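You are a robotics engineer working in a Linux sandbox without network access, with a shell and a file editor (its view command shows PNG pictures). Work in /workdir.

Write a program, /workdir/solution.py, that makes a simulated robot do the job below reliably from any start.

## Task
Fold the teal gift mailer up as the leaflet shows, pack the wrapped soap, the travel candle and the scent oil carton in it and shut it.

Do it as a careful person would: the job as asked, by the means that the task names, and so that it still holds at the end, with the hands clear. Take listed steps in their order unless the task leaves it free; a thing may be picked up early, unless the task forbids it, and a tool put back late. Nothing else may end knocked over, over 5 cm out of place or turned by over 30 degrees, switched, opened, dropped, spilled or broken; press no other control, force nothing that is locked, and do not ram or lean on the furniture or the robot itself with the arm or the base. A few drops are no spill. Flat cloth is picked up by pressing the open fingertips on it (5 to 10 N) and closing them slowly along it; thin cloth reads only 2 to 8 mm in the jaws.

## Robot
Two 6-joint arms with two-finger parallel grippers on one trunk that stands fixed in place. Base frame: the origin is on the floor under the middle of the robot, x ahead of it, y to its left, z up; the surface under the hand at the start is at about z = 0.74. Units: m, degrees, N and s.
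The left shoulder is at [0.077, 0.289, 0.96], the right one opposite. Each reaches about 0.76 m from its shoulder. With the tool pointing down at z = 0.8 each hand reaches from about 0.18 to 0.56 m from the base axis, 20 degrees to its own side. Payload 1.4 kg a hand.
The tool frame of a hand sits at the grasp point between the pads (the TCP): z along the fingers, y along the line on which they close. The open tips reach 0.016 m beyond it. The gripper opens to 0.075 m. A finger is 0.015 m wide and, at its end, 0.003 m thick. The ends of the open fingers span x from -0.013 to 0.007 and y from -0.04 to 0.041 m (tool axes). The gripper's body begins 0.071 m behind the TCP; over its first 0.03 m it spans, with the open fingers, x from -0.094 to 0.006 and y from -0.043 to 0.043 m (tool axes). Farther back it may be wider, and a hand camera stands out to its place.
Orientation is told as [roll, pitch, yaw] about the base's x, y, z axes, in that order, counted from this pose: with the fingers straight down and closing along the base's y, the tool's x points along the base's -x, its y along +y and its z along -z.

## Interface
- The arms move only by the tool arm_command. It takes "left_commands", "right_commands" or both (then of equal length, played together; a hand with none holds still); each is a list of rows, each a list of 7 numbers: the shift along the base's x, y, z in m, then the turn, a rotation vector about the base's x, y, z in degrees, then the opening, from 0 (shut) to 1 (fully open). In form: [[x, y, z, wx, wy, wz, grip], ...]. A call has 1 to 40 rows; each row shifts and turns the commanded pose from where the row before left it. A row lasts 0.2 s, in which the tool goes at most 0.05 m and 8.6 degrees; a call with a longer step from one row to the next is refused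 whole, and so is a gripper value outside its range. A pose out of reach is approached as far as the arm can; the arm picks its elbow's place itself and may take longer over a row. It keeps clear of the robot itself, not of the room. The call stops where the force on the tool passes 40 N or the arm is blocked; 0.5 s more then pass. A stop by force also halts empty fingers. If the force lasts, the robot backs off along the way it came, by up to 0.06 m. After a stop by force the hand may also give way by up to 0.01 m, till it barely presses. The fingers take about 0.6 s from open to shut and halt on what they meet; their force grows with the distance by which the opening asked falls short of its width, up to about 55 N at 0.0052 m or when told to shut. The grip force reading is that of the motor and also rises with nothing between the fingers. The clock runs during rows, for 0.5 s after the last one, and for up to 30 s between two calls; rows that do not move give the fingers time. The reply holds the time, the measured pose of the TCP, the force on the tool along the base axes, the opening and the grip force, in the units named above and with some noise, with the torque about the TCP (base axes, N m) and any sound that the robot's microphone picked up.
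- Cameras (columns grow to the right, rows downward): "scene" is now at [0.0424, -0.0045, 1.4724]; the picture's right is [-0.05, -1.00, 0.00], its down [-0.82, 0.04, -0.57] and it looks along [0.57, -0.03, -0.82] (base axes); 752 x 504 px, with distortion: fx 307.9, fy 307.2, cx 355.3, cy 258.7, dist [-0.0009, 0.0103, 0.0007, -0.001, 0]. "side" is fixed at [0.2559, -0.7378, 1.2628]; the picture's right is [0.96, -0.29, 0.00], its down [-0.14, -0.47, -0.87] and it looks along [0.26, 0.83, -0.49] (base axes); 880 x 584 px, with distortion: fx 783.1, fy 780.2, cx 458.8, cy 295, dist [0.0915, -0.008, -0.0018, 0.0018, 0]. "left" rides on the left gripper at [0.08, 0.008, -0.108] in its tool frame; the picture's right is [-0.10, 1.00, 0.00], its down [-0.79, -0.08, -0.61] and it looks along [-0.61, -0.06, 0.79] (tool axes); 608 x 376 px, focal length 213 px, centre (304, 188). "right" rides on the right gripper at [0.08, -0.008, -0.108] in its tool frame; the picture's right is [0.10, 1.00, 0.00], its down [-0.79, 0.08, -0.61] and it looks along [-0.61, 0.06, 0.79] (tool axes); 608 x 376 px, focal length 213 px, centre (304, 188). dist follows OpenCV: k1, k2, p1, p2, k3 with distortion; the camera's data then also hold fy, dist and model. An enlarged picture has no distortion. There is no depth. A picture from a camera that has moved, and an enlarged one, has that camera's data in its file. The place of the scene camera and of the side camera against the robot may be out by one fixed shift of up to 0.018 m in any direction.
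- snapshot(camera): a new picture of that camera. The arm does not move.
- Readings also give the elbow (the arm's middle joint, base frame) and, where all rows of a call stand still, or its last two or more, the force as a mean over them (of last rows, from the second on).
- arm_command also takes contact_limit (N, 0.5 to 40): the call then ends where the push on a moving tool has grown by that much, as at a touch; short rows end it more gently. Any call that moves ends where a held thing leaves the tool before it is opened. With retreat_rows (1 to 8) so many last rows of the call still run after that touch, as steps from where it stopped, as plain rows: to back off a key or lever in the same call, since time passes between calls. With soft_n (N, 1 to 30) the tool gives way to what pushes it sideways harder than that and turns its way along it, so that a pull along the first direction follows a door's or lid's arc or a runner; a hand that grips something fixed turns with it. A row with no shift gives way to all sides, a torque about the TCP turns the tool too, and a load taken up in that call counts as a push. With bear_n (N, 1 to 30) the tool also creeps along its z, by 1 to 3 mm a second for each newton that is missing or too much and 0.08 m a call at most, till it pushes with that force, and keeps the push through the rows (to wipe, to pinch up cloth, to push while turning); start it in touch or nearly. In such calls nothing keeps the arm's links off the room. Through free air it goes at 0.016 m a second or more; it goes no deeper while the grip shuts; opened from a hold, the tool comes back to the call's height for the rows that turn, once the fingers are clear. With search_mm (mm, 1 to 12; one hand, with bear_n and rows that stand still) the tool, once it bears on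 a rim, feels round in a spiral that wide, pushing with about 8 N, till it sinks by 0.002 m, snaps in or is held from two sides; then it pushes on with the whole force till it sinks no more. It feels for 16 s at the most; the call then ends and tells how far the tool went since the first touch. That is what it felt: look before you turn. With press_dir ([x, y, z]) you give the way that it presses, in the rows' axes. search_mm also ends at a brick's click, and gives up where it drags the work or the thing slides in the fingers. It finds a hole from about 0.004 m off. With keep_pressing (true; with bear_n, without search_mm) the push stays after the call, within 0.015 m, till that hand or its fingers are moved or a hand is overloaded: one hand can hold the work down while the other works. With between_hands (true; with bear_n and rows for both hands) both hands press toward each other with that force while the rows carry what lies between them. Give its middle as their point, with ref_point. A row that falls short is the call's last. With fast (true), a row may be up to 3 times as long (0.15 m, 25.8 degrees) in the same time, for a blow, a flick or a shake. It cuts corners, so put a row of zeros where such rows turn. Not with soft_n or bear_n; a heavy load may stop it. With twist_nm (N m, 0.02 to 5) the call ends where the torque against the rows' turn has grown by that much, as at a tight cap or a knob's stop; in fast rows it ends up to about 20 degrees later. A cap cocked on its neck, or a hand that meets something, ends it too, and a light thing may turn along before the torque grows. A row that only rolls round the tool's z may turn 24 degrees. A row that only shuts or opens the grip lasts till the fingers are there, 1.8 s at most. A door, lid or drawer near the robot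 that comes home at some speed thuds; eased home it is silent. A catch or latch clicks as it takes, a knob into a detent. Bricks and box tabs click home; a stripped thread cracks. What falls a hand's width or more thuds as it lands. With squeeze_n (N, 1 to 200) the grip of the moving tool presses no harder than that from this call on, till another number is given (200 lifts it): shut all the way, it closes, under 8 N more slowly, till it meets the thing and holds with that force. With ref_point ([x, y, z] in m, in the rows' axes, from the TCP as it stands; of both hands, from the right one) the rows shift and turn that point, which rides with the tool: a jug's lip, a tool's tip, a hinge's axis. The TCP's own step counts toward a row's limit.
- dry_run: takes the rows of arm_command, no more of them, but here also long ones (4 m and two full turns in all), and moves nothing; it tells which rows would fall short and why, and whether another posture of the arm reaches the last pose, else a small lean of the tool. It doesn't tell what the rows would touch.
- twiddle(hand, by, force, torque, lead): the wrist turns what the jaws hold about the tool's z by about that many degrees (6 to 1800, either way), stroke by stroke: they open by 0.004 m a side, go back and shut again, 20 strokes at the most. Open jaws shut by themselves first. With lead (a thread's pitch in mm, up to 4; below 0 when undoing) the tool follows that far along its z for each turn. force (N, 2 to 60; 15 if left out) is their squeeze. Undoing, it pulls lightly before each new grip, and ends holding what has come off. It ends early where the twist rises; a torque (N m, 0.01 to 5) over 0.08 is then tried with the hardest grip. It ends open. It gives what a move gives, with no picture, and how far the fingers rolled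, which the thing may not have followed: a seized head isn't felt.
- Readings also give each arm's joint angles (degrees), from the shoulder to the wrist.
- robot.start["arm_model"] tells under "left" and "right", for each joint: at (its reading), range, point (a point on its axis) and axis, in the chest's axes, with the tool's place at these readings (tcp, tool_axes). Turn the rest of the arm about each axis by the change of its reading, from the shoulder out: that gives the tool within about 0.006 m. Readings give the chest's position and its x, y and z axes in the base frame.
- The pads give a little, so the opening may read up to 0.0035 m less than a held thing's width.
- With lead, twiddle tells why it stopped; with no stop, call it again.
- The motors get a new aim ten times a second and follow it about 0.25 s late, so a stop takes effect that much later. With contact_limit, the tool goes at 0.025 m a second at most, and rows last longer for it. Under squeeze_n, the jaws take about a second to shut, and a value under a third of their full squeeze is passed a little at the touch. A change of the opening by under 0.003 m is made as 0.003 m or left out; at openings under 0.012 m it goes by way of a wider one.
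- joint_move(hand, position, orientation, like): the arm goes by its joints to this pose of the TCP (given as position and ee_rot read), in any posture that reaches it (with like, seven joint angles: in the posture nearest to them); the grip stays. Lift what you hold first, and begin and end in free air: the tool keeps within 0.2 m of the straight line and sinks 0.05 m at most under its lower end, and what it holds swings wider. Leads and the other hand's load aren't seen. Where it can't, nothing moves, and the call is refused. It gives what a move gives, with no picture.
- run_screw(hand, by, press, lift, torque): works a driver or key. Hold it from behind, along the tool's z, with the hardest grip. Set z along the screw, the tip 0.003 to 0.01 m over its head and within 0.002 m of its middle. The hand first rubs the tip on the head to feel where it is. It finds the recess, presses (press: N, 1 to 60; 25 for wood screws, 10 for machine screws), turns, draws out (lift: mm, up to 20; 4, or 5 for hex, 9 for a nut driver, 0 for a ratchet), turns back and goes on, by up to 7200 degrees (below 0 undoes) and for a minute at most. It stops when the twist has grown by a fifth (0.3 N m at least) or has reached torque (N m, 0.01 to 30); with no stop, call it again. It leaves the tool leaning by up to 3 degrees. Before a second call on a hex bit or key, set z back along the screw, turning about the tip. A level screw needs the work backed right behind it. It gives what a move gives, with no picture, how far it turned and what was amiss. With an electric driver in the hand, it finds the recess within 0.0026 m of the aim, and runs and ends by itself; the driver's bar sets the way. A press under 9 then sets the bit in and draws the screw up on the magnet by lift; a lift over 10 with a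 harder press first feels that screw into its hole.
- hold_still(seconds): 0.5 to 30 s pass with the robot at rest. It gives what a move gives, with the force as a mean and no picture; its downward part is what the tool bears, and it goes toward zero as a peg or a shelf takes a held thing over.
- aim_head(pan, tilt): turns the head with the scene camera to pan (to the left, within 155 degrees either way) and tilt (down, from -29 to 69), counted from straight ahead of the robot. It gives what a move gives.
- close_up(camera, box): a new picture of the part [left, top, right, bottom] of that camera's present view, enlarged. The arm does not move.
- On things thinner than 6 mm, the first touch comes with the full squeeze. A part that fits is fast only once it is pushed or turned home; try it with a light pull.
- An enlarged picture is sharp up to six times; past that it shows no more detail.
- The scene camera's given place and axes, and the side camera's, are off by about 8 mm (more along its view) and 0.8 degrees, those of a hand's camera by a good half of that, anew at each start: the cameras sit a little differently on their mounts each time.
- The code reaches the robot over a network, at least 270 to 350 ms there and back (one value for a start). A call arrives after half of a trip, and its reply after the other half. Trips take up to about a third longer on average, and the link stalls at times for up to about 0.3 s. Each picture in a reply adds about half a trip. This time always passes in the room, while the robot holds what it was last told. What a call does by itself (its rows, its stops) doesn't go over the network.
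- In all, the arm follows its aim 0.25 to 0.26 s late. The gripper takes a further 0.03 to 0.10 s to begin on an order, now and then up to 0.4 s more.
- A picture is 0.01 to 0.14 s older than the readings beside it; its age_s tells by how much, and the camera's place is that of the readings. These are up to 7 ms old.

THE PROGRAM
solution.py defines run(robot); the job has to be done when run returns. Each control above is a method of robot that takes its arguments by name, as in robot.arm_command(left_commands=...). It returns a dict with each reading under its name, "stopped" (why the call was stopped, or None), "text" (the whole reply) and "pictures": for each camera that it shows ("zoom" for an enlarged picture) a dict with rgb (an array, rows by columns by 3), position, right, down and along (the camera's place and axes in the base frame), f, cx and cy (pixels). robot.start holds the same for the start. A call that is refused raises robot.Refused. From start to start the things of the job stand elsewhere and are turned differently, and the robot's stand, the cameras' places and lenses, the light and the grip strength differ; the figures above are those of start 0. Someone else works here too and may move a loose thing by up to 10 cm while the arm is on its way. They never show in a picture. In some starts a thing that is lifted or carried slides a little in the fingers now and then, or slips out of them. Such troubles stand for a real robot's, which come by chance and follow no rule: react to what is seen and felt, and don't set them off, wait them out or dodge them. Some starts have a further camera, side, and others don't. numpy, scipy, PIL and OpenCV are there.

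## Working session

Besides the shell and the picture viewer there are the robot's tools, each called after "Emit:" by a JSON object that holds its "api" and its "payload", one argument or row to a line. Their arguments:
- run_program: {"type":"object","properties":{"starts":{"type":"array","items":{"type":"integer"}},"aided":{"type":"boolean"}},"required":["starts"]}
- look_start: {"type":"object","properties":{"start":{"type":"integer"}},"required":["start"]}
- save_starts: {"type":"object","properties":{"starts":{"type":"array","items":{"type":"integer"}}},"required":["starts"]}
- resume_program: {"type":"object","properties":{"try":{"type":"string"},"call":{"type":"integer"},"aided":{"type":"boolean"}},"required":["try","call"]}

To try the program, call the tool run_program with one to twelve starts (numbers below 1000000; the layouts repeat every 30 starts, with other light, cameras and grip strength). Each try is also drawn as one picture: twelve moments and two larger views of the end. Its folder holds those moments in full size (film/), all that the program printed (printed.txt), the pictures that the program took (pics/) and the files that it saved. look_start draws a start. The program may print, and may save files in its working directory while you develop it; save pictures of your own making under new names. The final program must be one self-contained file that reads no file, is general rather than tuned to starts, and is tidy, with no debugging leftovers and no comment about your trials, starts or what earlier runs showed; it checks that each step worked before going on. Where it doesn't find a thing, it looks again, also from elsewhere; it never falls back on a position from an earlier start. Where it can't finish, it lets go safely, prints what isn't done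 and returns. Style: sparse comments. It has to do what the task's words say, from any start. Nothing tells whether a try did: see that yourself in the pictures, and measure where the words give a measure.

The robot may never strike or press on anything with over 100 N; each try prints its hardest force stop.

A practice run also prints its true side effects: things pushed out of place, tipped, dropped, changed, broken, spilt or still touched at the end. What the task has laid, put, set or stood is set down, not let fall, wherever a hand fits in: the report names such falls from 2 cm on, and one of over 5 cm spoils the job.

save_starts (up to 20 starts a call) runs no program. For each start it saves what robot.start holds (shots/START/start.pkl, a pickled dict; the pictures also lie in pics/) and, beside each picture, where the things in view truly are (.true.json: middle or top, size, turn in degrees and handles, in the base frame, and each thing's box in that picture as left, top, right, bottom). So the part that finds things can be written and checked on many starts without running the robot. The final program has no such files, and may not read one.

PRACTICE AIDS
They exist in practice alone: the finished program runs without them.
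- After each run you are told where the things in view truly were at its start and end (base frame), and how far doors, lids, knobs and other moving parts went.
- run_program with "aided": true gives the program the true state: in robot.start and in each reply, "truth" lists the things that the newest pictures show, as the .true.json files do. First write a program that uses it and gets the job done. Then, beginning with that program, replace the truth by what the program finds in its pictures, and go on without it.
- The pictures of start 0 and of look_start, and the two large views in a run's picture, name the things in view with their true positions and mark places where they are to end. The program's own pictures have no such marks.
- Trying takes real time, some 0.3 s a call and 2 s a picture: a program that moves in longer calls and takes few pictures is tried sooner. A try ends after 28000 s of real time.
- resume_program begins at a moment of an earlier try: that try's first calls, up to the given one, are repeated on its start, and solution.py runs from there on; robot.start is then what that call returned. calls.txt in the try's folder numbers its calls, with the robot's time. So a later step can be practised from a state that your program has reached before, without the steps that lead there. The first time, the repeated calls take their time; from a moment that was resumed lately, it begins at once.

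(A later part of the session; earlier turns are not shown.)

Emit:
{"api": "run_program", "payload": {
  "starts": [156,164,162,154,175,174,155,152,158,166,173,167],
  "aided": true
}}

```text
start 156: the program ran to its end; ended at 1101 s after 503 calls; force stops 0; side effects: none; picture: runs/098_start156/film.png
truly, at the start (base frame, m): teal gift mailer middle [0.384, 0.332, 0.741], turned -63.0 degrees; wrapped soap middle [0.345, -0.182, 0.759], turned -21.0 degrees; teal gift mailer inside top [0.387, 0.334, 0.743], turned -63.0 degrees; travel candle middle [0.384, -0.101, 0.761], turned -24.0 degrees; scent oil carton middle [0.412, -0.02, 0.761], turned -29.0 degrees; teal gift mailer front wall middle [0.311, 0.295, 0.741], turned to 0.0 degrees (shut 90.0, open 0.0); teal gift mailer right front ear middle [0.363, 0.194, 0.741], turned to -0.0 degrees (shut 90.0, open 0.0); teal gift mailer right outer wall middle [0.438, 0.224, 0.741], turned to -0.0 degrees (shut 90.0, open 0.0); teal gift mailer right wall top middle [0.452, 0.196, 0.741], turned to 0.0 degrees (shut 90.0, open 0.0); teal gift mailer left front ear middle [0.261, 0.397, 0.741], turned to -0.0 degrees (shut 90.0, open 0.0); teal gift mailer right inner wall middle [0.466, 0.169, 0.741], turned to 0.0 degrees (shut 90.0, open 0.0); teal gift mailer back wall middle [0.456, 0.369, 0.741], turned to -0.0 degrees (shut 90.0, open 0.0); teal gift mailer left outer wall middle [0.329, 0.44, 0.741], turned to -0.0 degrees (shut 90.0, open 0.0); teal gift mailer right back ear middle [0.506, 0.267, 0.741], turned to 0.0 degrees (shut 90.0, open 0.0); teal gift mailer left wall top middle [0.315, 0.467, 0.741], turned to 0.0 degrees (shut 90.0, open 0.0); teal gift mailer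 left back ear middle [0.404, 0.469, 0.741], turned to 0.0 degrees (shut 90.0, open 0.0)
truly, at the end (base frame, m): teal gift mailer middle [0.421, 0.181, 0.741], turned -86.0 degrees; wrapped soap middle [0.426, 0.138, 0.753], turned 4.0 degrees; teal gift mailer inside top [0.425, 0.182, 0.743], turned -86.0 degrees; travel candle middle [0.436, 0.195, 0.755], turned -51.0 degrees; scent oil carton middle [0.42, 0.237, 0.755], turned 4.0 degrees; teal gift mailer left front ear middle [0.385, 0.269, 0.768], turned to 89.5 degrees (shut 90.0, open 0.0); teal gift mailer left wall top middle [0.416, 0.271, 0.797], turned to 90.4 degrees (shut 90.0, open 0.0); teal gift mailer left outer wall middle [0.415, 0.275, 0.769], turned to 89.5 degrees (shut 90.0, open 0.0); teal gift mailer left inner wall middle [0.416, 0.268, 0.769], turned to 88.9 degrees (shut 90.0, open 0.0); teal gift mailer left lid wing middle [0.417, 0.262, 0.774], turned to 92.8 degrees (shut 90.0, open 0.0); teal gift mailer left back ear middle [0.445, 0.273, 0.767], turned to 89.5 degrees (shut 90.0, open 0.0); teal gift mailer front wall middle [0.367, 0.178, 0.769], turned to 89.1 degrees (shut 90.0, open 0.0); teal gift mailer tuck flap middle [0.37, 0.178, 0.768], turned to 88.4 degrees (shut 90.0, open 0.0); teal gift mailer lid middle [0.422, 0.181, 0.794], turned to 91.2 degrees (shut 90.0, open 0.0); teal gift mailer back wall middle [0.475, 0.185, 0.769], turned to 91.3 degrees (shut 90.0, open 0.0); gift goods board middle [0.381, -0.099, 0.744], turned -24.0 degrees
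truly, parts that move: teal gift mailer front wall turns from 90 (shut) to 0 (open) degrees: 0 at the start, 0 to 148.5 on the way, 89.1 at the end; teal gift mailer right front ear turns from 90 (shut) to 0 (open) degrees: -0 at the start, -32.6 to 172 on the way, 89.5 at the end; teal gift mailer right outer wall turns from 90 (shut) to 0 (open) degrees: -0 at the start, -0.1 to 90.6 on the way, 89.5 at the end; teal gift mailer right wall top turns from 90 (shut) to 0 (open) degrees: 0 at the start, 0 to 96.9 on the way, 83.2 at the end; teal gift mailer left front ear turns from 90 (shut) to 0 (open) degrees: -0 at the start, -32.6 to 151.7 on the way, 89.5 at the end; teal gift mailer right inner wall turns from 90 (shut) to 0 (open) degrees: 0 at the start, 0 to 110.6 on the way, 96 at the end; teal gift mailer back wall turns from 90 (shut) to 0 (open) degrees: -0 at the start, -0 to 150.9 on the way, 91.3 at the end; teal gift mailer left outer wall turns from 90 (shut) to 0 (open) degrees: -0 at the start, -0.3 to 90.5 on the way, 89.5 at the end
  |  
  astride 2.2 r:[ 59. -24. 176.] F[ 0.   0.1 -0.5] l:[-14.  86.  62.] F[  0.7  -0.7 -23.7] |  | [424. 182.   3.] 
  tuck 2.2 r:[116. -26. 135.] F[ 0.6 -1.3 -0.9] | back=85 lid=-36 tuck=123 | [425. 182.   3.] 
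  eased r:[ 78. -24. 165.] F[-1.1 -1.3  0.5] | back=88 lid=-17 tuck=68 | [425. 182.   3.] 
  look 376 [438.8 195.5   3.4] 0.80/334 lid=-15 tuck=65 | off [13.8 13.5  0.4] Lto 80!=91 Lin 100!=88
== fold_wing-1 call 376 t=881
  peak r:[ 73. -50. 104.] F[ 3.7  2.8 -1.9] l:[-13.  90.  39.] F[  0.1   0.  -14.8] | lid=-25 tuck=66 Rwi=172 | [424. 182.   3.] 
  look 407 [438.2 196.3   3.3] 0.76/360 Rwi=91 | off [14.2 14.3  0.3] Lto 80!=90 Lin 100!=89
== fold_wing1 call 407 t=934
  peak l:[ 75.  51. 106.] F[ 2.9 -1.4 -0.9] r:[-18. -88.  42.] F[  0.3  -0.2 -14.6] | lid=-27 Lwi=172 Rwi=92 | [423. 183.   3.] 
  look 434 [437.2 196.5   3.6] 0.74/349 Lwi=92 | off [14.2 14.5  0.6] Lto 80!=90 Lin 100!=89
== crease_lid1 call 434 t=985
  landed -0.6 r:[-10. -89.  62.] F[ 0.5  1.  -1.9] | lid=-15 Lwi=93 |  
  bearing r:[-11. -86.  62.] F[ -0.8  -1.2 -20.8] |  |  
  look 454 [437.  196.3   3.6] 0.58/205 lid=35 | off [14.  14.3  0.6] lid 35!=31 Lto 80!=90 Lin 100!=89
  lid 32.0 67.8
== tuck_in1 call 458 t=1034
  landed 0.1 r:[-11. -88.  62.] F[ 0.5  0.8 -1.6] | back=91 lid=31 |  
  bearing r:[-11. -85.  61.] F[ -1.   -1.5 -20.4] |  |  
  stage 4.3 l:[-19. -21. 103.] F[ 1.8 -0.1 -1.9] | lid=47 tuck=121 | [423. 182.   3.] 
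   hidden 0.0
  stage 3.7 l:[-23. -22.  84.] F[-0.7  0.8 -2.1] | lid=60 tuck=125 Rto=83 Rin=96 | [423. 182.   3.] 
   hidden 0.0
  stage 3.9 l:[-24. -23.  73.] F[-1.1  1.2 -1.3] | lid=66 tuck=122 | [423. 182.   3.] 
   hidden 0.0
  ! 489 arm_command stopped in row 2 (left hand): the held thing left the tool; the commanded pose is now the measured one []
  over (72, 4, 14) l:[-45. -19.  67.] F[-1.6  1.  -0.6] r:[-12. -86.  61.] F[ 0.  -0.2 -1.7] | lid=83 tuck=96 | [421. 181.   4.] HANDS 36
  over (75, 4.5, -10) l:[-45. -18.  75.] F[-0.6  0.6 -1.1] r:[-13. -86.  61.] F[ 0.1 -0.1 -1.8] |  | [421. 181.   4.] HANDS 34
  pressed 2.7 l:[-44. -19.  67.] F[ -0.7  -1.1 -18.4] r:[-13. -86.  61.] F[ 0.1 -0.1 -1.8] | lid=91 tuck=88 | [421. 181.   4.] 
  look 499 [435.1 195.1   4.1] 0.54/159 lid=90 tuck=88 | off [14.1 14.1  0.1] back 88!=91 Lto 80!=90 Lin 100!=89
  lid 89.1 88
The mailer is folded, packed and shut.
== end call 503 t=1101
END front=89 back=91 lid=91 tuck=88 Lfrea=90 Lbaea=90 Lou=90 Lto=90 Lin=89 Lwi=93 Rfrea=90 Rbaea=90 Rou=90 Rto=83 Rin=96 Rwi=92

start 164: the program ran to its end; ended at 1139 s after 521 calls; force stops 0; side effects: none; picture: runs/098_start164/film.png
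truly, at the start (base frame, m): teal gift mailer middle [0.283, 0.31, 0.741], turned -82.0 degrees; wrapped soap middle [0.442, -0.076, 0.759], turned 136.0 degrees; teal gift mailer inside top [0.287, 0.31, 0.743], turned -82.0 degrees; travel candle middle [0.374, -0.135, 0.761], turned 133.0 degrees; scent oil carton middle [0.317, -0.198, 0.761], turned 128.0 degrees; teal gift mailer right outer wall middle [0.3, 0.19, 0.741], turned to -0.0 degrees (shut 90.0, open 0.0); teal gift mailer right back ear middle [0.378, 0.208, 0.741], turned to 0.0 degrees (shut 90.0, open 0.0); teal gift mailer right wall top middle [0.304, 0.159, 0.741], turned to 0.0 degrees (shut 90.0, open 0.0); teal gift mailer right inner wall middle [0.309, 0.129, 0.741], turned to 0.0 degrees (shut 90.0, open 0.0); teal gift mailer back wall middle [0.364, 0.321, 0.741], turned to -0.0 degrees (shut 90.0, open 0.0); teal gift mailer right front ear middle [0.22, 0.186, 0.741], turned to -0.0 degrees (shut 90.0, open 0.0); teal gift mailer right lid wing middle [0.458, 0.231, 0.741], turned to 0.0 degrees (shut 90.0, open 0.0); teal gift mailer front wall middle [0.203, 0.299, 0.741], turned to 0.0 degrees (shut 90.0, open 0.0); teal gift mailer lid middle [0.443, 0.332, 0.741], turned to -0.0 degrees (shut 90.0, open 0.0); teal gift mailer left back ear middle [0.347, 0.433, 0.741], turned to 0.0 degrees (shut 90.0, open 0.0); teal gift mailer left outer wall middle [0.267, 0.43, 0.741], turned to -0.0 degrees (shut 90.0, open 0.0)
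truly, at the end (base frame, m): teal gift mailer middle [0.426, 0.123, 0.741], turned -90.0 degrees; wrapped soap middle [0.428, 0.081, 0.753], turned -180.0 degrees; teal gift mailer inside top [0.43, 0.123, 0.743], turned -90.0 degrees; travel candle middle [0.44, 0.135, 0.755], turned 106.0 degrees; scent oil carton middle [0.427, 0.179, 0.755], turned -178.0 degrees; teal gift mailer left front ear middle [0.395, 0.213, 0.768], turned to 89.5 degrees (shut 90.0, open 0.0); teal gift mailer left wall top middle [0.425, 0.213, 0.796], turned to 92.5 degrees (shut 90.0, open 0.0); teal gift mailer left outer wall middle [0.425, 0.216, 0.769], turned to 89.5 degrees (shut 90.0, open 0.0); teal gift mailer left inner wall middle [0.425, 0.209, 0.769], turned to 86.8 degrees (shut 90.0, open 0.0); teal gift mailer left lid wing middle [0.426, 0.204, 0.774], turned to 92.4 degrees (shut 90.0, open 0.0); gift goods board middle [0.377, -0.138, 0.744], turned 133.0 degrees; teal gift mailer left back ear middle [0.455, 0.213, 0.767], turned to 89.5 degrees (shut 90.0, open 0.0); teal gift mailer front wall middle [0.371, 0.123, 0.769], turned to 89.2 degrees (shut 90.0, open 0.0); teal gift mailer tuck flap middle [0.374, 0.123, 0.768], turned to 88.2 degrees (shut 90.0, open 0.0); teal gift mailer lid middle [0.426, 0.123, 0.794], turned to 91.3 degrees (shut 90.0, open 0.0); teal gift mailer back wall middle [0.479, 0.123, 0.769], turned to 91.2 degrees (shut 90.0, open 0.0)
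truly, parts that move: teal gift mailer right outer wall turns from 90 (shut) to 0 (open) degrees: -0 at the start, -0.1 to 90.5 on the way, 89.6 at the end; teal gift mailer right back ear turns from 90 (shut) to 0 (open) degrees: 0 at the start, -28.3 to 162.1 on the way, 89.5 at the end; teal gift mailer right wall top turns from 90 (shut) to 0 (open) degrees: 0 at the start, 0 to 97.6 on the way, 94.9 at the end; teal gift mailer right inner wall turns from 90 (shut) to 0 (open) degrees: 0 at the start, -0.1 to 111.1 on the way, 85.2 at the end; teal gift mailer back wall turns from 90 (shut) to 0 (open) degrees: -0 at the start, -0 to 149.3 on the way, 91.2 at the end; teal gift mailer right front ear turns from 90 (shut) to 0 (open) degrees: -0 at the start, -42.1 to 166.4 on the way, 89.5 at the end; teal gift mailer right lid wing turns from 90 (shut) to 0 (open) degrees: 0 at the start, 0 to 170.7 on the way, 91.9 at the end; teal gift mailer front wall turns from 90 (shut) to 0 (open) degrees: 0 at the start, 0 to 151.1 on the way, 89.2 at the end
=-37 tuck=123 | [424. 124.   2.] 
  eased r:[ 78. -25. 163.] F[-2.3 -2.   0.8] | back=89 lid=-16 tuck=67 | [424. 124.   2.] 
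  look 370 [447.8 129.3   1.1] 0.81/338 lid=-14 tuck=65 | off [23.8  5.3 -0.9] Lto 80!=93 Lin 100!=86
== fold_wing-1 call 370 t=864
  peak r:[ 74. -49. 106.] F[ 0.7 -0.6  0.3] l:[-11.  89.  40.] F[  0.    0.1 -14.3] | lid=-24 Rwi=171 | [425. 125.   2.] 
  look 402 [449.  129.7   1.1] 0.75/328 Lwi=1 Rwi=91 | off [23.   4.7 -0.9] Lto 80!=92 Lin 100!=87
== fold_wing1 call 402 t=920
  peak l:[ 75.  51. 106.] F[ 2.6 -2.  -2.2] r:[-20. -88.  38.] F[  0.   -0.3 -14.2] | Lou=90 Lto=92 Lwi=26 Rwi=92 | [425. 125.   2.] 
  look 431 [448.6 130.5   1.3] 0.78/338 Lwi=41 | off [23.6  4.5 -0.7] Lto 80!=92 Lin 100!=87
== fold_wing2 call 431 t=974
  peak l:[ 74.  51. 107.] F[ 4.  -2.4 -2.4] r:[-20. -88.  38.] F[ -0.3  -0.4 -13.8] | lid=-26 Lwi=172 | [425. 126.   2.] 
  look 454 [448.5 130.4   1.1] 0.75/321 Lwi=92 | off [23.5  4.4 -0.9] Lto 80!=92 Lin 100!=87
== crease_lid1 call 454 t=1021
  landed 0.8 r:[-12. -87.  59.] F[ 0.3  0.4 -0.5] | lid=-16 Lwi=92 |  
  bearing r:[-11. -86.  59.] F[ -1.2  -1.5 -19.6] | Rto=87 Rin=94 |  
  look 477 [449.3 128.7  -0. ] 0.61/192 lid=41 tuck=62 | off [23.3  4.7 -1. ] lid 41!=36 tuck 62!=66 Lto 80!=92 Lin 100!=87
  lid 38.2 67.9
== tuck_in1 call 481 t=1075
  landed 1.9 r:[-13. -86.  60.] F[ 0.2  0.3 -0.7] | front=90 back=91 lid=36 Rto=91 Rin=88 |  
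  bearing r:[-12. -85.  60.] F[ -0.8  -1.4 -20.1] | Rto=95 Rin=86 |  
  stage 1.8 l:[-24. -21. 102.] F[ 4.4 -1.8 -3.1] | lid=55 tuck=114 | [426. 124.   1.] 
   hidden 0.0
  stage 4.9 l:[-29. -20.  79.] F[ 2.5  0.2 -0.5] | back=90 lid=68 | [426. 124.   1.] 
   hidden 0.0
  stage 1.7 l:[-28. -20.  72.] F[ 2.7 -1.  -3.5] | lid=72 | [426. 124.   1.] 
   hidden 0.0
  over (72, 4, 14) l:[-43. -18.  68.] F[-2.6  1.3 -0. ] r:[-12. -85.  61.] F[ -0.8  -1.5 -20.1] | lid=83 tuck=96 | [426. 124.   1.] 
  over (75, 4.5, -10) l:[-42. -17.  76.] F[-1.2  0.3 -1.5] r:[-13. -84.  61.] F[ -0.8  -1.6 -20. ] | lid=84 tuck=95 | [426. 124.   1.] 
  pressed 3.5 l:[-41. -20.  67.] F[ -0.9  -0.9 -17.9] r:[-12. -85.  61.] F[ -0.9  -1.6 -20. ] | back=91 lid=91 tuck=88 | [426. 124.   1.] 
  look 517 [448.4 127.5  -0.4] 0.57/174 lid=90 tuck=88 | off [22.4  4.5 -0.4] back 88!=91 Lto 80!=92 Lin 100!=87
  lid 86.7 88
The mailer is folded, packed and shut.
== end call 521 t=1139
END front=89 back=91 lid=91 tuck=88 Lfrea=90 Lbaea=90 Lou=90 Lto=92 Lin=87 Lwi=92 Rfrea=90 Rbaea=90 Rou=90 Rto=95 Rin=85 Rwi=92

start 162: the program ran to its end; ended at 1107 s after 501 calls; force stops 0; side effects: none; picture: runs/098_start162/film.png
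truly, at the start (base frame, m): teal gift mailer middle [0.502, 0.259, 0.741], turned -84.0 degrees; wrapped soap middle [0.529, -0.028, 0.759], turned -139.0 degrees; teal gift mailer inside top [0.506, 0.259, 0.743], turned -84.0 degrees; travel candle middle [0.581, -0.102, 0.761], turned -142.0 degrees; scent oil carton middle [0.639, -0.164, 0.761], turned -147.0 degrees; teal gift mailer front wall middle [0.421, 0.251, 0.741], turned to 0.0 degrees (shut 90.0, open 0.0); teal gift mailer right front ear middle [0.433, 0.138, 0.741], turned to -0.0 degrees (shut 90.0, open 0.0); teal gift mailer left front ear middle [0.412, 0.364, 0.741], turned to -0.0 degrees (shut 90.0, open 0.0); teal gift mailer right outer wall middle [0.514, 0.138, 0.741], turned to -0.0 degrees (shut 90.0, open 0.0); teal gift mailer right wall top middle [0.517, 0.108, 0.741], turned to 0.0 degrees (shut 90.0, open 0.0); teal gift mailer left outer wall middle [0.491, 0.379, 0.741], turned to -0.0 degrees (shut 90.0, open 0.0); teal gift mailer right inner wall middle [0.52, 0.077, 0.741], turned to 0.0 degrees (shut 90.0, open 0.0); teal gift mailer left wall top middle [0.488, 0.41, 0.741], turned to 0.0 degrees (shut 90.0, open 0.0); teal gift mailer back wall middle [0.584, 0.267, 0.741], turned to -0.0 degrees (shut 90.0, open 0.0); teal gift mailer left inner wall middle [0.485, 0.44, 0.741], turned to 0.0 degrees (shut 90.0, open 0.0); teal gift mailer right back ear middle [0.593, 0.153, 0.741], turned to 0.0 degrees (shut 90.0, open 0.0)
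truly, at the end (base frame, m): teal gift mailer middle [0.42, 0.115, 0.741], turned -87.0 degrees; wrapped soap middle [0.42, 0.067, 0.753], turned -177.0 degrees; teal gift mailer inside top [0.424, 0.115, 0.743], turned -87.0 degrees; travel candle middle [0.436, 0.13, 0.755], turned -158.0 degrees; scent oil carton middle [0.419, 0.172, 0.755], turned -175.0 degrees; teal gift mailer left front ear middle [0.385, 0.204, 0.768], turned to 89.5 degrees (shut 90.0, open 0.0); teal gift mailer left wall top middle [0.416, 0.205, 0.797], turned to 86.3 degrees (shut 90.0, open 0.0); teal gift mailer left outer wall middle [0.416, 0.209, 0.769], turned to 89.5 degrees (shut 90.0, open 0.0); teal gift mailer left inner wall middle [0.416, 0.202, 0.77], turned to 92.9 degrees (shut 90.0, open 0.0); teal gift mailer left lid wing middle [0.417, 0.196, 0.774], turned to 92.9 degrees (shut 90.0, open 0.0); teal gift mailer left back ear middle [0.446, 0.207, 0.767], turned to 89.5 degrees (shut 90.0, open 0.0); teal gift mailer front wall middle [0.366, 0.113, 0.769], turned to 89.4 degrees (shut 90.0, open 0.0); teal gift mailer tuck flap middle [0.369, 0.113, 0.768], turned to 88.1 degrees (shut 90.0, open 0.0); teal gift mailer lid middle [0.421, 0.115, 0.794], turned to 91.4 degrees (shut 90.0, open 0.0)
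truly, parts that move: teal gift mailer front wall turns from 90 (shut) to 0 (open) degrees: 0 at the start, 0 to 151.8 on the way, 89.4 at the end; teal gift mailer right front ear turns from 90 (shut) to 0 (open) degrees: -0 at the start, -45.3 to 171.7 on the way, 89.5 at the end; teal gift mailer left front ear turns from 90 (shut) to 0 (open) degrees: -0 at the start, -45.3 to 151.8 on the way, 89.5 at the end; teal gift mailer right outer wall turns from 90 (shut) to 0 (open) degrees: -0 at the start, -0.1 to 90.5 on the way, 89.5 at the end; teal gift mailer right wall top turns from 90 (shut) to 0 (open) degrees: 0 at the start, 0 to 95 on the way, 93.8 at the end; teal gift mailer left outer wall turns from 90 (shut) to 0 (open) degrees: -0 at the start, -0.4 to 90.5 on the way, 89.5 at the end; teal gift mailer right inner wall turns from 90 (shut) to 0 (open) degrees: 0 at the start, -0.1 to 110.4 on the way, 85.5 at the end; teal gift mailer left wall top turns from 90 (shut) to 0 (open) degrees: 0 at the start, 0 to 98.2 on the way, 86.3 at the end
7.  64.] F[ 1.6 -0.9 -3.4] |  |  
  bearing l:[-13.  87.  61.] F[ -0.3   0.7 -21.2] |  |  
  astride 2.4 r:[ 59. -25. 171.] F[-0.4 -0.6  0.2] l:[-13.  87.  61.] F[ -0.3   0.8 -21.1] | Lto=87 Lin=93 | [420. 115.   3.] 
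  tuck 2.4 r:[118. -27. 140.] F[ 1.7 -0.  -1.8] | back=84 lid=-32 tuck=120 | [421. 115.   3.] 
  eased r:[ 80. -24. 164.] F[-2.  -2.1  0.9] | back=89 lid=-15 tuck=64 | [421. 115.   3.] 
  look 373 [434.8 106.7   3.5] 0.75/306 lid=-13 tuck=64 | off [13.8 -8.3  0.5] Lto 80!=88 Lin 100!=93
== fold_wing-1 call 373 t=884
  peak r:[ 72. -47. 109.] F[ 1.1 -0.1 -0.6] l:[-13.  90.  38.] F[ -0.5   0.3 -13.4] | lid=-22 Rwi=172 | [421. 116.   3.] 
  look 404 [434.2 107.    3.3] 0.71/327 Rwi=92 | off [13.2 -9.   0.3] Lto 80!=88 Lin 100!=93
== fold_wing1 call 404 t=939
  peak l:[ 74.  51. 106.] F[ 3.2 -2.1 -1.9] r:[-18. -88.  41.] F[ -0.   -0.1 -14.5] | lid=-25 Lwi=172 Rin=98 Rwi=93 | [420. 116.   3.] 
  look 434 [434.  107.1   3.3] 0.66/303 Lwi=92 | off [14.  -8.9  0.3] Lto 80!=86 Lin 100!=93
== crease_lid1 call 434 t=994
  landed 1.9 r:[ -9. -86.  62.] F[ 0.1  0.2 -0.9] | lid=-14 Lwi=93 |  
  bearing r:[ -8. -85.  62.] F[ -1.   -1.  -20.2] | Rto=95 Rin=86 |  
  look 454 [433.9 106.7   3.1] 0.63/221 lid=36 | off [13.9 -8.3  0.1] lid 36!=32 Lto 80!=86 Lin 100!=93
  lid 33.0 67.0
== tuck_in1 call 458 t=1043
  landed 1.4 r:[-10. -87.  60.] F[ 0.   0.1 -0.6] | back=91 lid=32 Rto=94 |  
  bearing r:[ -9. -87.  61.] F[ -1.2  -0.9 -20.2] | Rto=95 |  
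  stage 3.9 l:[-20. -22. 104.] F[ 2.3 -0.1 -2.3] | back=90 lid=49 tuck=118 | [420. 115.   3.] 
   hidden 0.0
  stage 3.4 l:[-24. -22.  85.] F[ 1.8 -0.4 -3.9] | lid=61 tuck=122 | [420. 115.   3.] 
   hidden 0.0
  stage 2.1 l:[-25. -22.  73.] F[ 0.1  0.5 -2.9] | back=91 lid=69 tuck=116 | [420. 115.   3.] 
   hidden 0.0
  over (72, 4, 14) l:[-42. -18.  69.] F[-1.5  0.7 -1.7] r:[ -9. -87.  61.] F[ -1.2  -1.  -20.2] | lid=83 tuck=96 Lto=86 | [420. 115.   3.] 
  over (75, 4.5, -10) l:[-41. -17.  75.] F[-1.1  0.4 -1.6] r:[ -9. -87.  61.] F[ -1.2  -1.  -20.2] | lid=84 tuck=95 | [420. 115.   3.] 
  pressed 3.3 l:[-42. -19.  67.] F[ -0.8  -1.1 -18.3] r:[ -9. -87.  61.] F[ -1.3  -1.1 -20.1] | lid=92 tuck=88 | [420. 115.   3.] 
  look 497 [433.7 106.3   3. ] 0.49/146 lid=90 tuck=88 | off [13.7 -8.7  0. ] Lto 80!=86 Lin 100!=93
  lid 88.2 88
The mailer is folded, packed and shut.
== end call 501 t=1107
END front=89 back=91 lid=91 tuck=88 Lfrea=90 Lbaea=90 Lou=90 Lto=86 Lin=93 Lwi=93 Rfrea=90 Rbaea=90 Rou=90 Rto=94 Rin=86 Rwi=93

start 154: the program ran to its end; ended at 1088 s after 501 calls; force stops 0; side effects: none; picture: runs/098_start154/film.png
truly, at the start (base frame, m): teal gift mailer middle [0.416, 0.211, 0.741], turned -66.0 degrees; wrapped soap middle [0.48, -0.061, 0.759], turned -161.0 degrees; teal gift mailer inside top [0.42, 0.212, 0.743], turned -66.0 degrees; travel candle middle [0.502, -0.149, 0.761], turned -164.0 degrees; scent oil carton middle [0.533, -0.228, 0.761], turned -169.0 degrees; teal gift mailer front wall middle [0.342, 0.177, 0.741], turned to 0.0 degrees (shut 90.0, open 0.0); teal gift mailer right front ear middle [0.39, 0.074, 0.741], turned to -0.0 degrees (shut 90.0, open 0.0); teal gift mailer left front ear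 middle [0.296, 0.281, 0.741], turned to -0.0 degrees (shut 90.0, open 0.0); teal gift mailer right outer wall middle [0.466, 0.1, 0.741], turned to -0.0 degrees (shut 90.0, open 0.0); teal gift mailer right wall top middle [0.479, 0.072, 0.741], turned to 0.0 degrees (shut 90.0, open 0.0); teal gift mailer left outer wall middle [0.366, 0.321, 0.741], turned to -0.0 degrees (shut 90.0, open 0.0); teal gift mailer right inner wall middle [0.491, 0.045, 0.741], turned to 0.0 degrees (shut 90.0, open 0.0); teal gift mailer back wall middle [0.491, 0.244, 0.741], turned to -0.0 degrees (shut 90.0, open 0.0); teal gift mailer left wall top middle [0.354, 0.349, 0.741], turned to 0.0 degrees (shut 90.0, open 0.0); teal gift mailer right back ear middle [0.536, 0.14, 0.741], turned to 0.0 degrees (shut 90.0, open 0.0); teal gift mailer left inner wall middle [0.341, 0.376, 0.741], turned to 0.0 degrees (shut 90.0, open 0.0)
truly, at the end (base frame, m): teal gift mailer middle [0.434, 0.113, 0.741], turned -87.0 degrees; wrapped soap middle [0.431, 0.068, 0.753], turned -179.0 degrees; teal gift mailer inside top [0.438, 0.113, 0.743], turned -87.0 degrees; travel candle middle [0.449, 0.126, 0.755], turned -178.0 degrees; scent oil carton middle [0.433, 0.166, 0.755], turned -174.0 degrees; teal gift mailer left front ear middle [0.398, 0.201, 0.768], turned to 89.5 degrees (shut 90.0, open 0.0); teal gift mailer left wall top middle [0.429, 0.203, 0.797], turned to 90.0 degrees (shut 90.0, open 0.0); teal gift mailer left outer wall middle [0.429, 0.206, 0.769], turned to 89.5 degrees (shut 90.0, open 0.0); teal gift mailer left inner wall middle [0.429, 0.199, 0.77], turned to 89.2 degrees (shut 90.0, open 0.0); teal gift mailer left lid wing middle [0.43, 0.194, 0.774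], turned to 92.6 degrees (shut 90.0, open 0.0); teal gift mailer left back ear middle [0.459, 0.204, 0.767], turned to 89.5 degrees (shut 90.0, open 0.0); teal gift mailer front wall middle [0.379, 0.11, 0.769], turned to 89.1 degrees (shut 90.0, open 0.0); teal gift mailer tuck flap middle [0.382, 0.11, 0.768], turned to 88.4 degrees (shut 90.0, open 0.0); teal gift mailer lid middle [0.434, 0.113, 0.794], turned to 91.2 degrees (shut 90.0, open 0.0); gift goods board middle [0.506, -0.148, 0.744], turned -164.0 degrees
truly, parts that move: teal gift mailer front wall turns from 90 (shut) to 0 (open) degrees: 0 at the start, 0 to 150.3 on the way, 89.1 at the end; teal gift mailer right front ear turns from 90 (shut) to 0 (open) degrees: -0 at the start, -39.4 to 164.1 on the way, 89.5 at the end; teal gift mailer left front ear turns from 90 (shut) to 0 (open) degrees: -0 at the start, -39.4 to 152.1 on the way, 89.5 at the end; teal gift mailer right outer wall turns from 90 (shut) to 0 (open) degrees: -0 at the start, -0.1 to 90.5 on the way, 89.5 at the end; teal gift mailer right wall top turns from 90 (shut) to 0 (open) degrees: 0 at the start, 0 to 97.6 on the way, 93.5 at the end; teal gift mailer left outer wall turns from 90 (shut) to 0 (open) degrees: -0 at the start, -0.3 to 90.5 on the way, 89.5 at the end; teal gift mailer right inner wall turns from 90 (shut) to 0 (open) degrees: 0 at the start, 0 to 110.2 on the way, 85.7 at the end; teal gift mailer back wall turns from 90 (shut) to 0 (open) degrees: -0 at the start, -0.1 to 149.6 on the way, 91.3 at the end
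 -1.  -0.1] l:[-11.  88.  61.] F[ -0.9   1.4 -20.1] | lid=-0 tuck=-1 | [433. 113.   3.] 
  tuck 2.3 r:[116. -29. 138.] F[ 5.1  3.1 -2.9] | back=84 lid=-34 tuck=122 | [433. 113.   3.] 
  eased r:[ 77. -26. 165.] F[-1.5 -0.8 -0.4] | back=89 lid=-16 tuck=66 | [433. 113.   3.] 
  look 369 [445.1 116.4   2.8] 0.78/318 lid=-14 tuck=65 | off [11.1  4.4 -0.2] Lto 80!=90 Lin 100!=89
== fold_wing-1 call 369 t=857
  peak r:[ 74. -50. 108.] F[ 2.5  1.4 -1.1] l:[-11.  88.  38.] F[ -1.5   0.5 -11.6] | lid=-24 Rwi=172 | [433. 112.   3.] 
  look 401 [445.4 115.4   2.7] 0.76/327 Rwi=92 | off [11.4  4.4 -0.3] Lto 80!=90 Lin 100!=89
== fold_wing1 call 401 t=913
  peak l:[ 75.  51. 105.] F[ 1.  -0.4 -0.8] r:[-19. -88.  40.] F[  0.1  -0.2 -14.6] | lid=-26 Lwi=172 Rto=84 Rwi=94 | [434. 111.   3.] 
  look 431 [445.4 115.2   2.5] 0.78/334 Lwi=92 | off [11.4  4.2 -0.5] Lto 80!=90 Lin 100!=89
== crease_lid1 call 431 t=968
  landed 1.5 r:[-12. -86.  62.] F[ 0.5  0.8 -1.2] | lid=-15 Lwi=93 |  
  bearing r:[-12. -85.  60.] F[ -1.1  -1.5 -19.6] | Rto=95 Rin=86 |  
  look 455 [444.7 114.7   2.3] 0.51/138 lid=75 tuck=58 | off [10.7  3.7 -0.7] lid 75!=36 tuck 58!=66 Lto 80!=90 Lin 100!=89
  lid 37.5 67.8
== tuck_in1 call 459 t=1022
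  landed 1.1 r:[-10. -87.  62.] F[ 0.7  1.  -1.6] | back=91 lid=36 tuck=66 |  
  bearing r:[-10. -86.  61.] F[ -1.1  -1.  -20.1] |  |  
  stage 1.3 l:[-23. -22. 101.] F[ 2.3  0.8 -0.6] | back=90 lid=56 tuck=114 | [434. 111.   3.] 
   hidden 0.0
  stage 2.4 l:[-27. -22.  80.] F[1.9 1.6 0.3] | lid=68 tuck=116 | [434. 111.   3.] 
   hidden 0.0
  stage 0.8 l:[-27. -22.  71.] F[ 0.4  1.4 -0.6] | lid=72 tuck=111 | [434. 111.   3.] 
   hidden 0.0
  ! 487 arm_command stopped in row 6 (left hand): the held thing left the tool; the commanded pose is now the measured one []
  over (72, 4, 14) l:[-42. -19.  68.] F[-1.6  1.2 -0.6] r:[-10. -85.  63.] F[ 0.3  0.2 -2.3] | back=91 lid=84 tuck=96 Rto=94 | [434. 113.   3.] 
  over (75, 4.5, -10) l:[-42. -18.  75.] F[-1.3  0.7 -1.2] r:[-10. -85.  63.] F[ 0.4  0.2 -2.3] | lid=85 tuck=95 | [434. 113.   3.] 
  pressed 2.7 l:[-41. -19.  67.] F[ -0.8  -1.  -18.2] r:[-10. -86.  62.] F[ 0.2  0.2 -2.2] | lid=91 tuck=88 | [434. 113.   3.] 
  look 497 [444.8 116.5   2.4] 0.57/169 lid=90 tuck=88 | off [10.8  3.5 -0.6] Lto 80!=90 Lin 100!=89
  lid 86.8 88
The mailer is folded, packed and shut.
== end call 501 t=1088
END front=89 back=91 lid=91 tuck=88 Lfrea=90 Lbaea=90 Lou=90 Lto=90 Lin=89 Lwi=93 Rfrea=90 Rbaea=90 Rou=90 Rto=94 Rin=86 Rwi=94

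start 175: the program ran to its end; ended at 1161 s after 541 calls; force stops 0; side effects: none; picture: runs/098_start175/film.png
truly, at the start (base frame, m): teal gift mailer middle [0.447, 0.223, 0.741], turned -99.0 degrees; wrapped soap middle [0.528, -0.04, 0.759], turned -153.0 degrees; teal gift mailer inside top [0.451, 0.222, 0.743], turned -99.0 degrees; travel candle middle [0.562, -0.124, 0.761], turned -156.0 degrees; scent oil carton middle [0.603, -0.198, 0.761], turned -161.0 degrees; teal gift mailer right front ear middle [0.351, 0.123, 0.741], turned to -0.0 degrees (shut 90.0, open 0.0); teal gift mailer front wall middle [0.367, 0.235, 0.741], turned to 0.0 degrees (shut 90.0, open 0.0); teal gift mailer right outer wall middle [0.429, 0.103, 0.741], turned to -0.0 degrees (shut 90.0, open 0.0); teal gift mailer right wall top middle [0.425, 0.073, 0.741], turned to 0.0 degrees (shut 90.0, open 0.0); teal gift mailer right inner wall middle [0.42, 0.043, 0.741], turned to 0.0 degrees (shut 90.0, open 0.0); teal gift mailer left front ear middle [0.385, 0.347, 0.741], turned to -0.0 degrees (shut 90.0, open 0.0); teal gift mailer right back ear middle [0.51, 0.099, 0.741], turned to 0.0 degrees (shut 90.0, open 0.0); teal gift mailer back wall middle [0.528, 0.211, 0.741], turned to -0.0 degrees (shut 90.0, open 0.0); teal gift mailer left outer wall middle [0.465, 0.343, 0.741], turned to -0.0 degrees (shut 90.0, open 0.0); teal gift mailer left wall top middle [0.47, 0.373, 0.741], turned to 0.0 degrees (shut 90.0, open 0.0); teal gift mailer left back ear middle [0.543, 0.323, 0.741], turned to 0.0 degrees (shut 90.0, open 0.0)
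truly, at the end (base frame, m): teal gift mailer middle [0.417, 0.13, 0.741], turned -83.0 degrees; wrapped soap middle [0.425, 0.08, 0.753], turned -174.0 degrees; teal gift mailer inside top [0.421, 0.131, 0.743], turned -83.0 degrees; travel candle middle [0.431, 0.143, 0.755], turned -161.0 degrees; scent oil carton middle [0.415, 0.184, 0.755], turned -170.0 degrees; teal gift mailer left wall top middle [0.407, 0.22, 0.796], turned to 93.3 degrees (shut 90.0, open 0.0); teal gift mailer left front ear middle [0.376, 0.216, 0.768], turned to 89.5 degrees (shut 90.0, open 0.0); teal gift mailer left outer wall middle [0.406, 0.223, 0.769], turned to 89.5 degrees (shut 90.0, open 0.0); teal gift mailer left inner wall middle [0.407, 0.216, 0.769], turned to 86.0 degrees (shut 90.0, open 0.0); teal gift mailer left lid wing middle [0.408, 0.211, 0.774], turned to 93.0 degrees (shut 90.0, open 0.0); teal gift mailer left back ear middle [0.436, 0.223, 0.767], turned to 89.5 degrees (shut 90.0, open 0.0); teal gift mailer front wall middle [0.363, 0.124, 0.769], turned to 89.2 degrees (shut 90.0, open 0.0); teal gift mailer tuck flap middle [0.366, 0.125, 0.768], turned to 88.3 degrees (shut 90.0, open 0.0); teal gift mailer lid middle [0.417, 0.131, 0.794], turned to 91.3 degrees (shut 90.0, open 0.0); teal gift mailer back wall middle [0.47, 0.137, 0.769], turned to 91.2 degrees (shut 90.0, open 0.0)
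truly, parts that move: teal gift mailer right front ear turns from 90 (shut) to 0 (open) degrees: -0 at the start, -40.8 to 172 on the way, 89.5 at the end; teal gift mailer front wall turns from 90 (shut) to 0 (open) degrees: 0 at the start, 0 to 150.7 on the way, 89.2 at the end; teal gift mailer right outer wall turns from 90 (shut) to 0 (open) degrees: -0 at the start, -0.1 to 91.3 on the way, 89.5 at the end; teal gift mailer right wall top turns from 90 (shut) to 0 (open) degrees: 0 at the start, 0 to 95.5 on the way, 93.7 at the end; teal gift mailer right inner wall turns from 90 (shut) to 0 (open) degrees: 0 at the start, 0 to 110.1 on the way, 85.6 at the end; teal gift mailer left front ear turns from 90 (shut) to 0 (open) degrees: -0 at the start, -40.8 to 151.7 on the way, 89.5 at the end; teal gift mailer right back ear turns from 90 (shut) to 0 (open) degrees: 0 at the start, -26.3 to 165 on the way, 89.5 at the end; teal gift mailer back wall turns from 90 (shut) to 0 (open) degrees: -0 at the start, -0 to 148.5 on the way, 91.2 at the end
] |  |  
  astride 2.4 r:[ 59. -24. 171.] F[-0.8 -0.4  0.3] l:[-9. 89. 61.] F[ -2.7   3.5 -16.6] | lid=-6 tuck=46 | [417. 131.   7.] 
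  tuck 2.4 r:[117. -26. 137.] F[ 1.4 -0.1 -1.9] | back=85 lid=-38 tuck=125 | [417. 131.   7.] 
  eased r:[ 80. -23. 165.] F[-2.6 -1.1  0.6] | back=89 lid=-19 tuck=70 | [417. 131.   7.] 
  look 407 [435.6 128.    6.7] 0.79/321 lid=-16 tuck=67 | off [18.6 -3.  -0.3] Lto 80!=95 Lin 100!=84
== fold_wing-1 call 407 t=932
  peak r:[ 76. -51. 103.] F[0.6 0.2 0.3] l:[-13.  89.  37.] F[ -1.3   0.4 -12. ] | lid=-28 tuck=68 Lin=86 Rwi=172 | [417. 130.   7.] 
  look 440 [435.7 126.8   6.9] 0.78/343 Rwi=94 | off [18.7 -3.2 -0.1] Lto 80!=93 Lin 100!=86
== fold_wing1 call 440 t=988
  peak l:[ 76.  51. 105.] F[ 1.7 -0.9 -1.8] r:[-19. -87.  40.] F[  0.   -0.2 -14.4] | lid=-29 Lto=93 Lwi=172 Rwi=95 | [417. 131.   7.] 
  look 470 [436.  127.7   6.5] 0.76/332 Lwi=93 | off [19.  -3.3 -0.5] Lto 80!=93 Lin 100!=86
== crease_lid1 call 470 t=1042
  landed 3.0 r:[-10. -85.  63.] F[ 0.4  0.5 -1.2] | lid=-17 Lwi=93 |  
  landed 1.9 r:[-11. -86.  63.] F[ 0.5  0.3 -1. ] |  |  
  bearing r:[-11. -86.  63.] F[ -0.7  -1.  -20.6] | Rto=95 Rin=86 |  
  look 495 [436.3 127.7   6.5] 0.58/175 lid=39 tuck=-7 | off [19.3 -3.3 -0.5] tuck -7!=68 Lto 80!=93 Lin 100!=86
  lid 38.5 70.4
== tuck_in1 call 499 t=1097
  landed 1.8 r:[ -9. -86.  61.] F[ 0.3  0.4 -0.6] | back=91 lid=37 Rto=94 |  
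  bearing r:[ -9. -86.  62.] F[ -1.   -0.9 -20.5] | Rto=95 |  
  stage 0.5 l:[-23. -22. 102.] F[ 3.5 -0.1 -1.5] | back=90 lid=55 tuck=115 | [417. 131.   7.] 
   hidden 0.0
  stage 4.4 l:[-22. -23.  83.] F[-1.4  3.   1.3] | lid=65 tuck=123 | [417. 131.   7.] 
   hidden 0.0
  stage 3.3 l:[-24. -23.  73.] F[-1.4  2.   0.2] | lid=71 tuck=116 | [417. 131.   7.] 
   hidden 0.0
  over (72, 4, 14) l:[-39. -21.  69.] F[-3.2  3.2  2.3] r:[ -9. -86.  61.] F[ -1.   -1.  -20.5] | back=91 lid=84 tuck=95 | [417. 131.   7.] 
  over (75, 4.5, -10) l:[-38. -20.  76.] F[-1.2  1.3 -0.6] r:[ -9. -86.  61.] F[ -1.   -1.  -20.5] | lid=85 tuck=94 | [417. 131.   7.] 
  pressed 3.7 l:[-38. -22.  68.] F[ -1.   -0.6 -17.9] r:[ -9. -86.  61.] F[ -1.1  -1.  -20.4] | lid=91 tuck=88 | [417. 131.   7.] 
  look 537 [435.5 126.9   6.3] 0.58/173 lid=90 tuck=88 | off [18.5 -3.1 -0.7] back 88!=91 Lto 80!=93 Lin 100!=86
  lid 86.9 88
The mailer is folded, packed and shut.
== end call 541 t=1161
END front=89 back=91 lid=91 tuck=88 Lfrea=90 Lbaea=90 Lou=90 Lto=93 Lin=86 Lwi=93 Rfrea=90 Rbaea=90 Rou=90 Rto=94 Rin=86 Rwi=95

start 174: the program ran to its end; ended at 1191 s after 549 calls; force stops 1, the hardest at 40 N; side effects: none; picture: runs/098_start174/film.png
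truly, at the start (base frame, m): teal gift mailer middle [0.406, 0.238, 0.741], turned -116.0 degrees; wrapped soap middle [0.376, -0.257, 0.759], turned -26.0 degrees; teal gift mailer inside top [0.41, 0.236, 0.743], turned -116.0 degrees; travel candle middle [0.423, -0.18, 0.761], turned -29.0 degrees; scent oil carton middle [0.458, -0.103, 0.761], turned -34.0 degrees; gift goods board middle [0.42, -0.178, 0.744], turned -29.0 degrees; teal gift mailer right front ear middle [0.285, 0.171, 0.741], turned to -0.0 degrees (shut 90.0, open 0.0); teal gift mailer right outer wall middle [0.353, 0.129, 0.741], turned to -0.0 degrees (shut 90.0, open 0.0); teal gift mailer right wall top middle [0.34, 0.101, 0.741], turned to 0.0 degrees (shut 90.0, open 0.0); teal gift mailer right inner wall middle [0.327, 0.074, 0.741], turned to 0.0 degrees (shut 90.0, open 0.0); teal gift mailer right back ear middle [0.429, 0.101, 0.741], turned to 0.0 degrees (shut 90.0, open 0.0); teal gift mailer front wall middle [0.333, 0.273, 0.741], turned to 0.0 degrees (shut 90.0, open 0.0); teal gift mailer back wall middle [0.48, 0.202, 0.741], turned to -0.0 degrees (shut 90.0, open 0.0); teal gift mailer right lid wing middle [0.508, 0.075, 0.741], turned to 0.0 degrees (shut 90.0, open 0.0); teal gift mailer left front ear middle [0.384, 0.375, 0.741], turned to -0.0 degrees (shut 90.0, open 0.0); teal gift mailer lid middle [0.552, 0.167, 0.741], turned to -0.0 degrees (shut 90.0, open 0.0)
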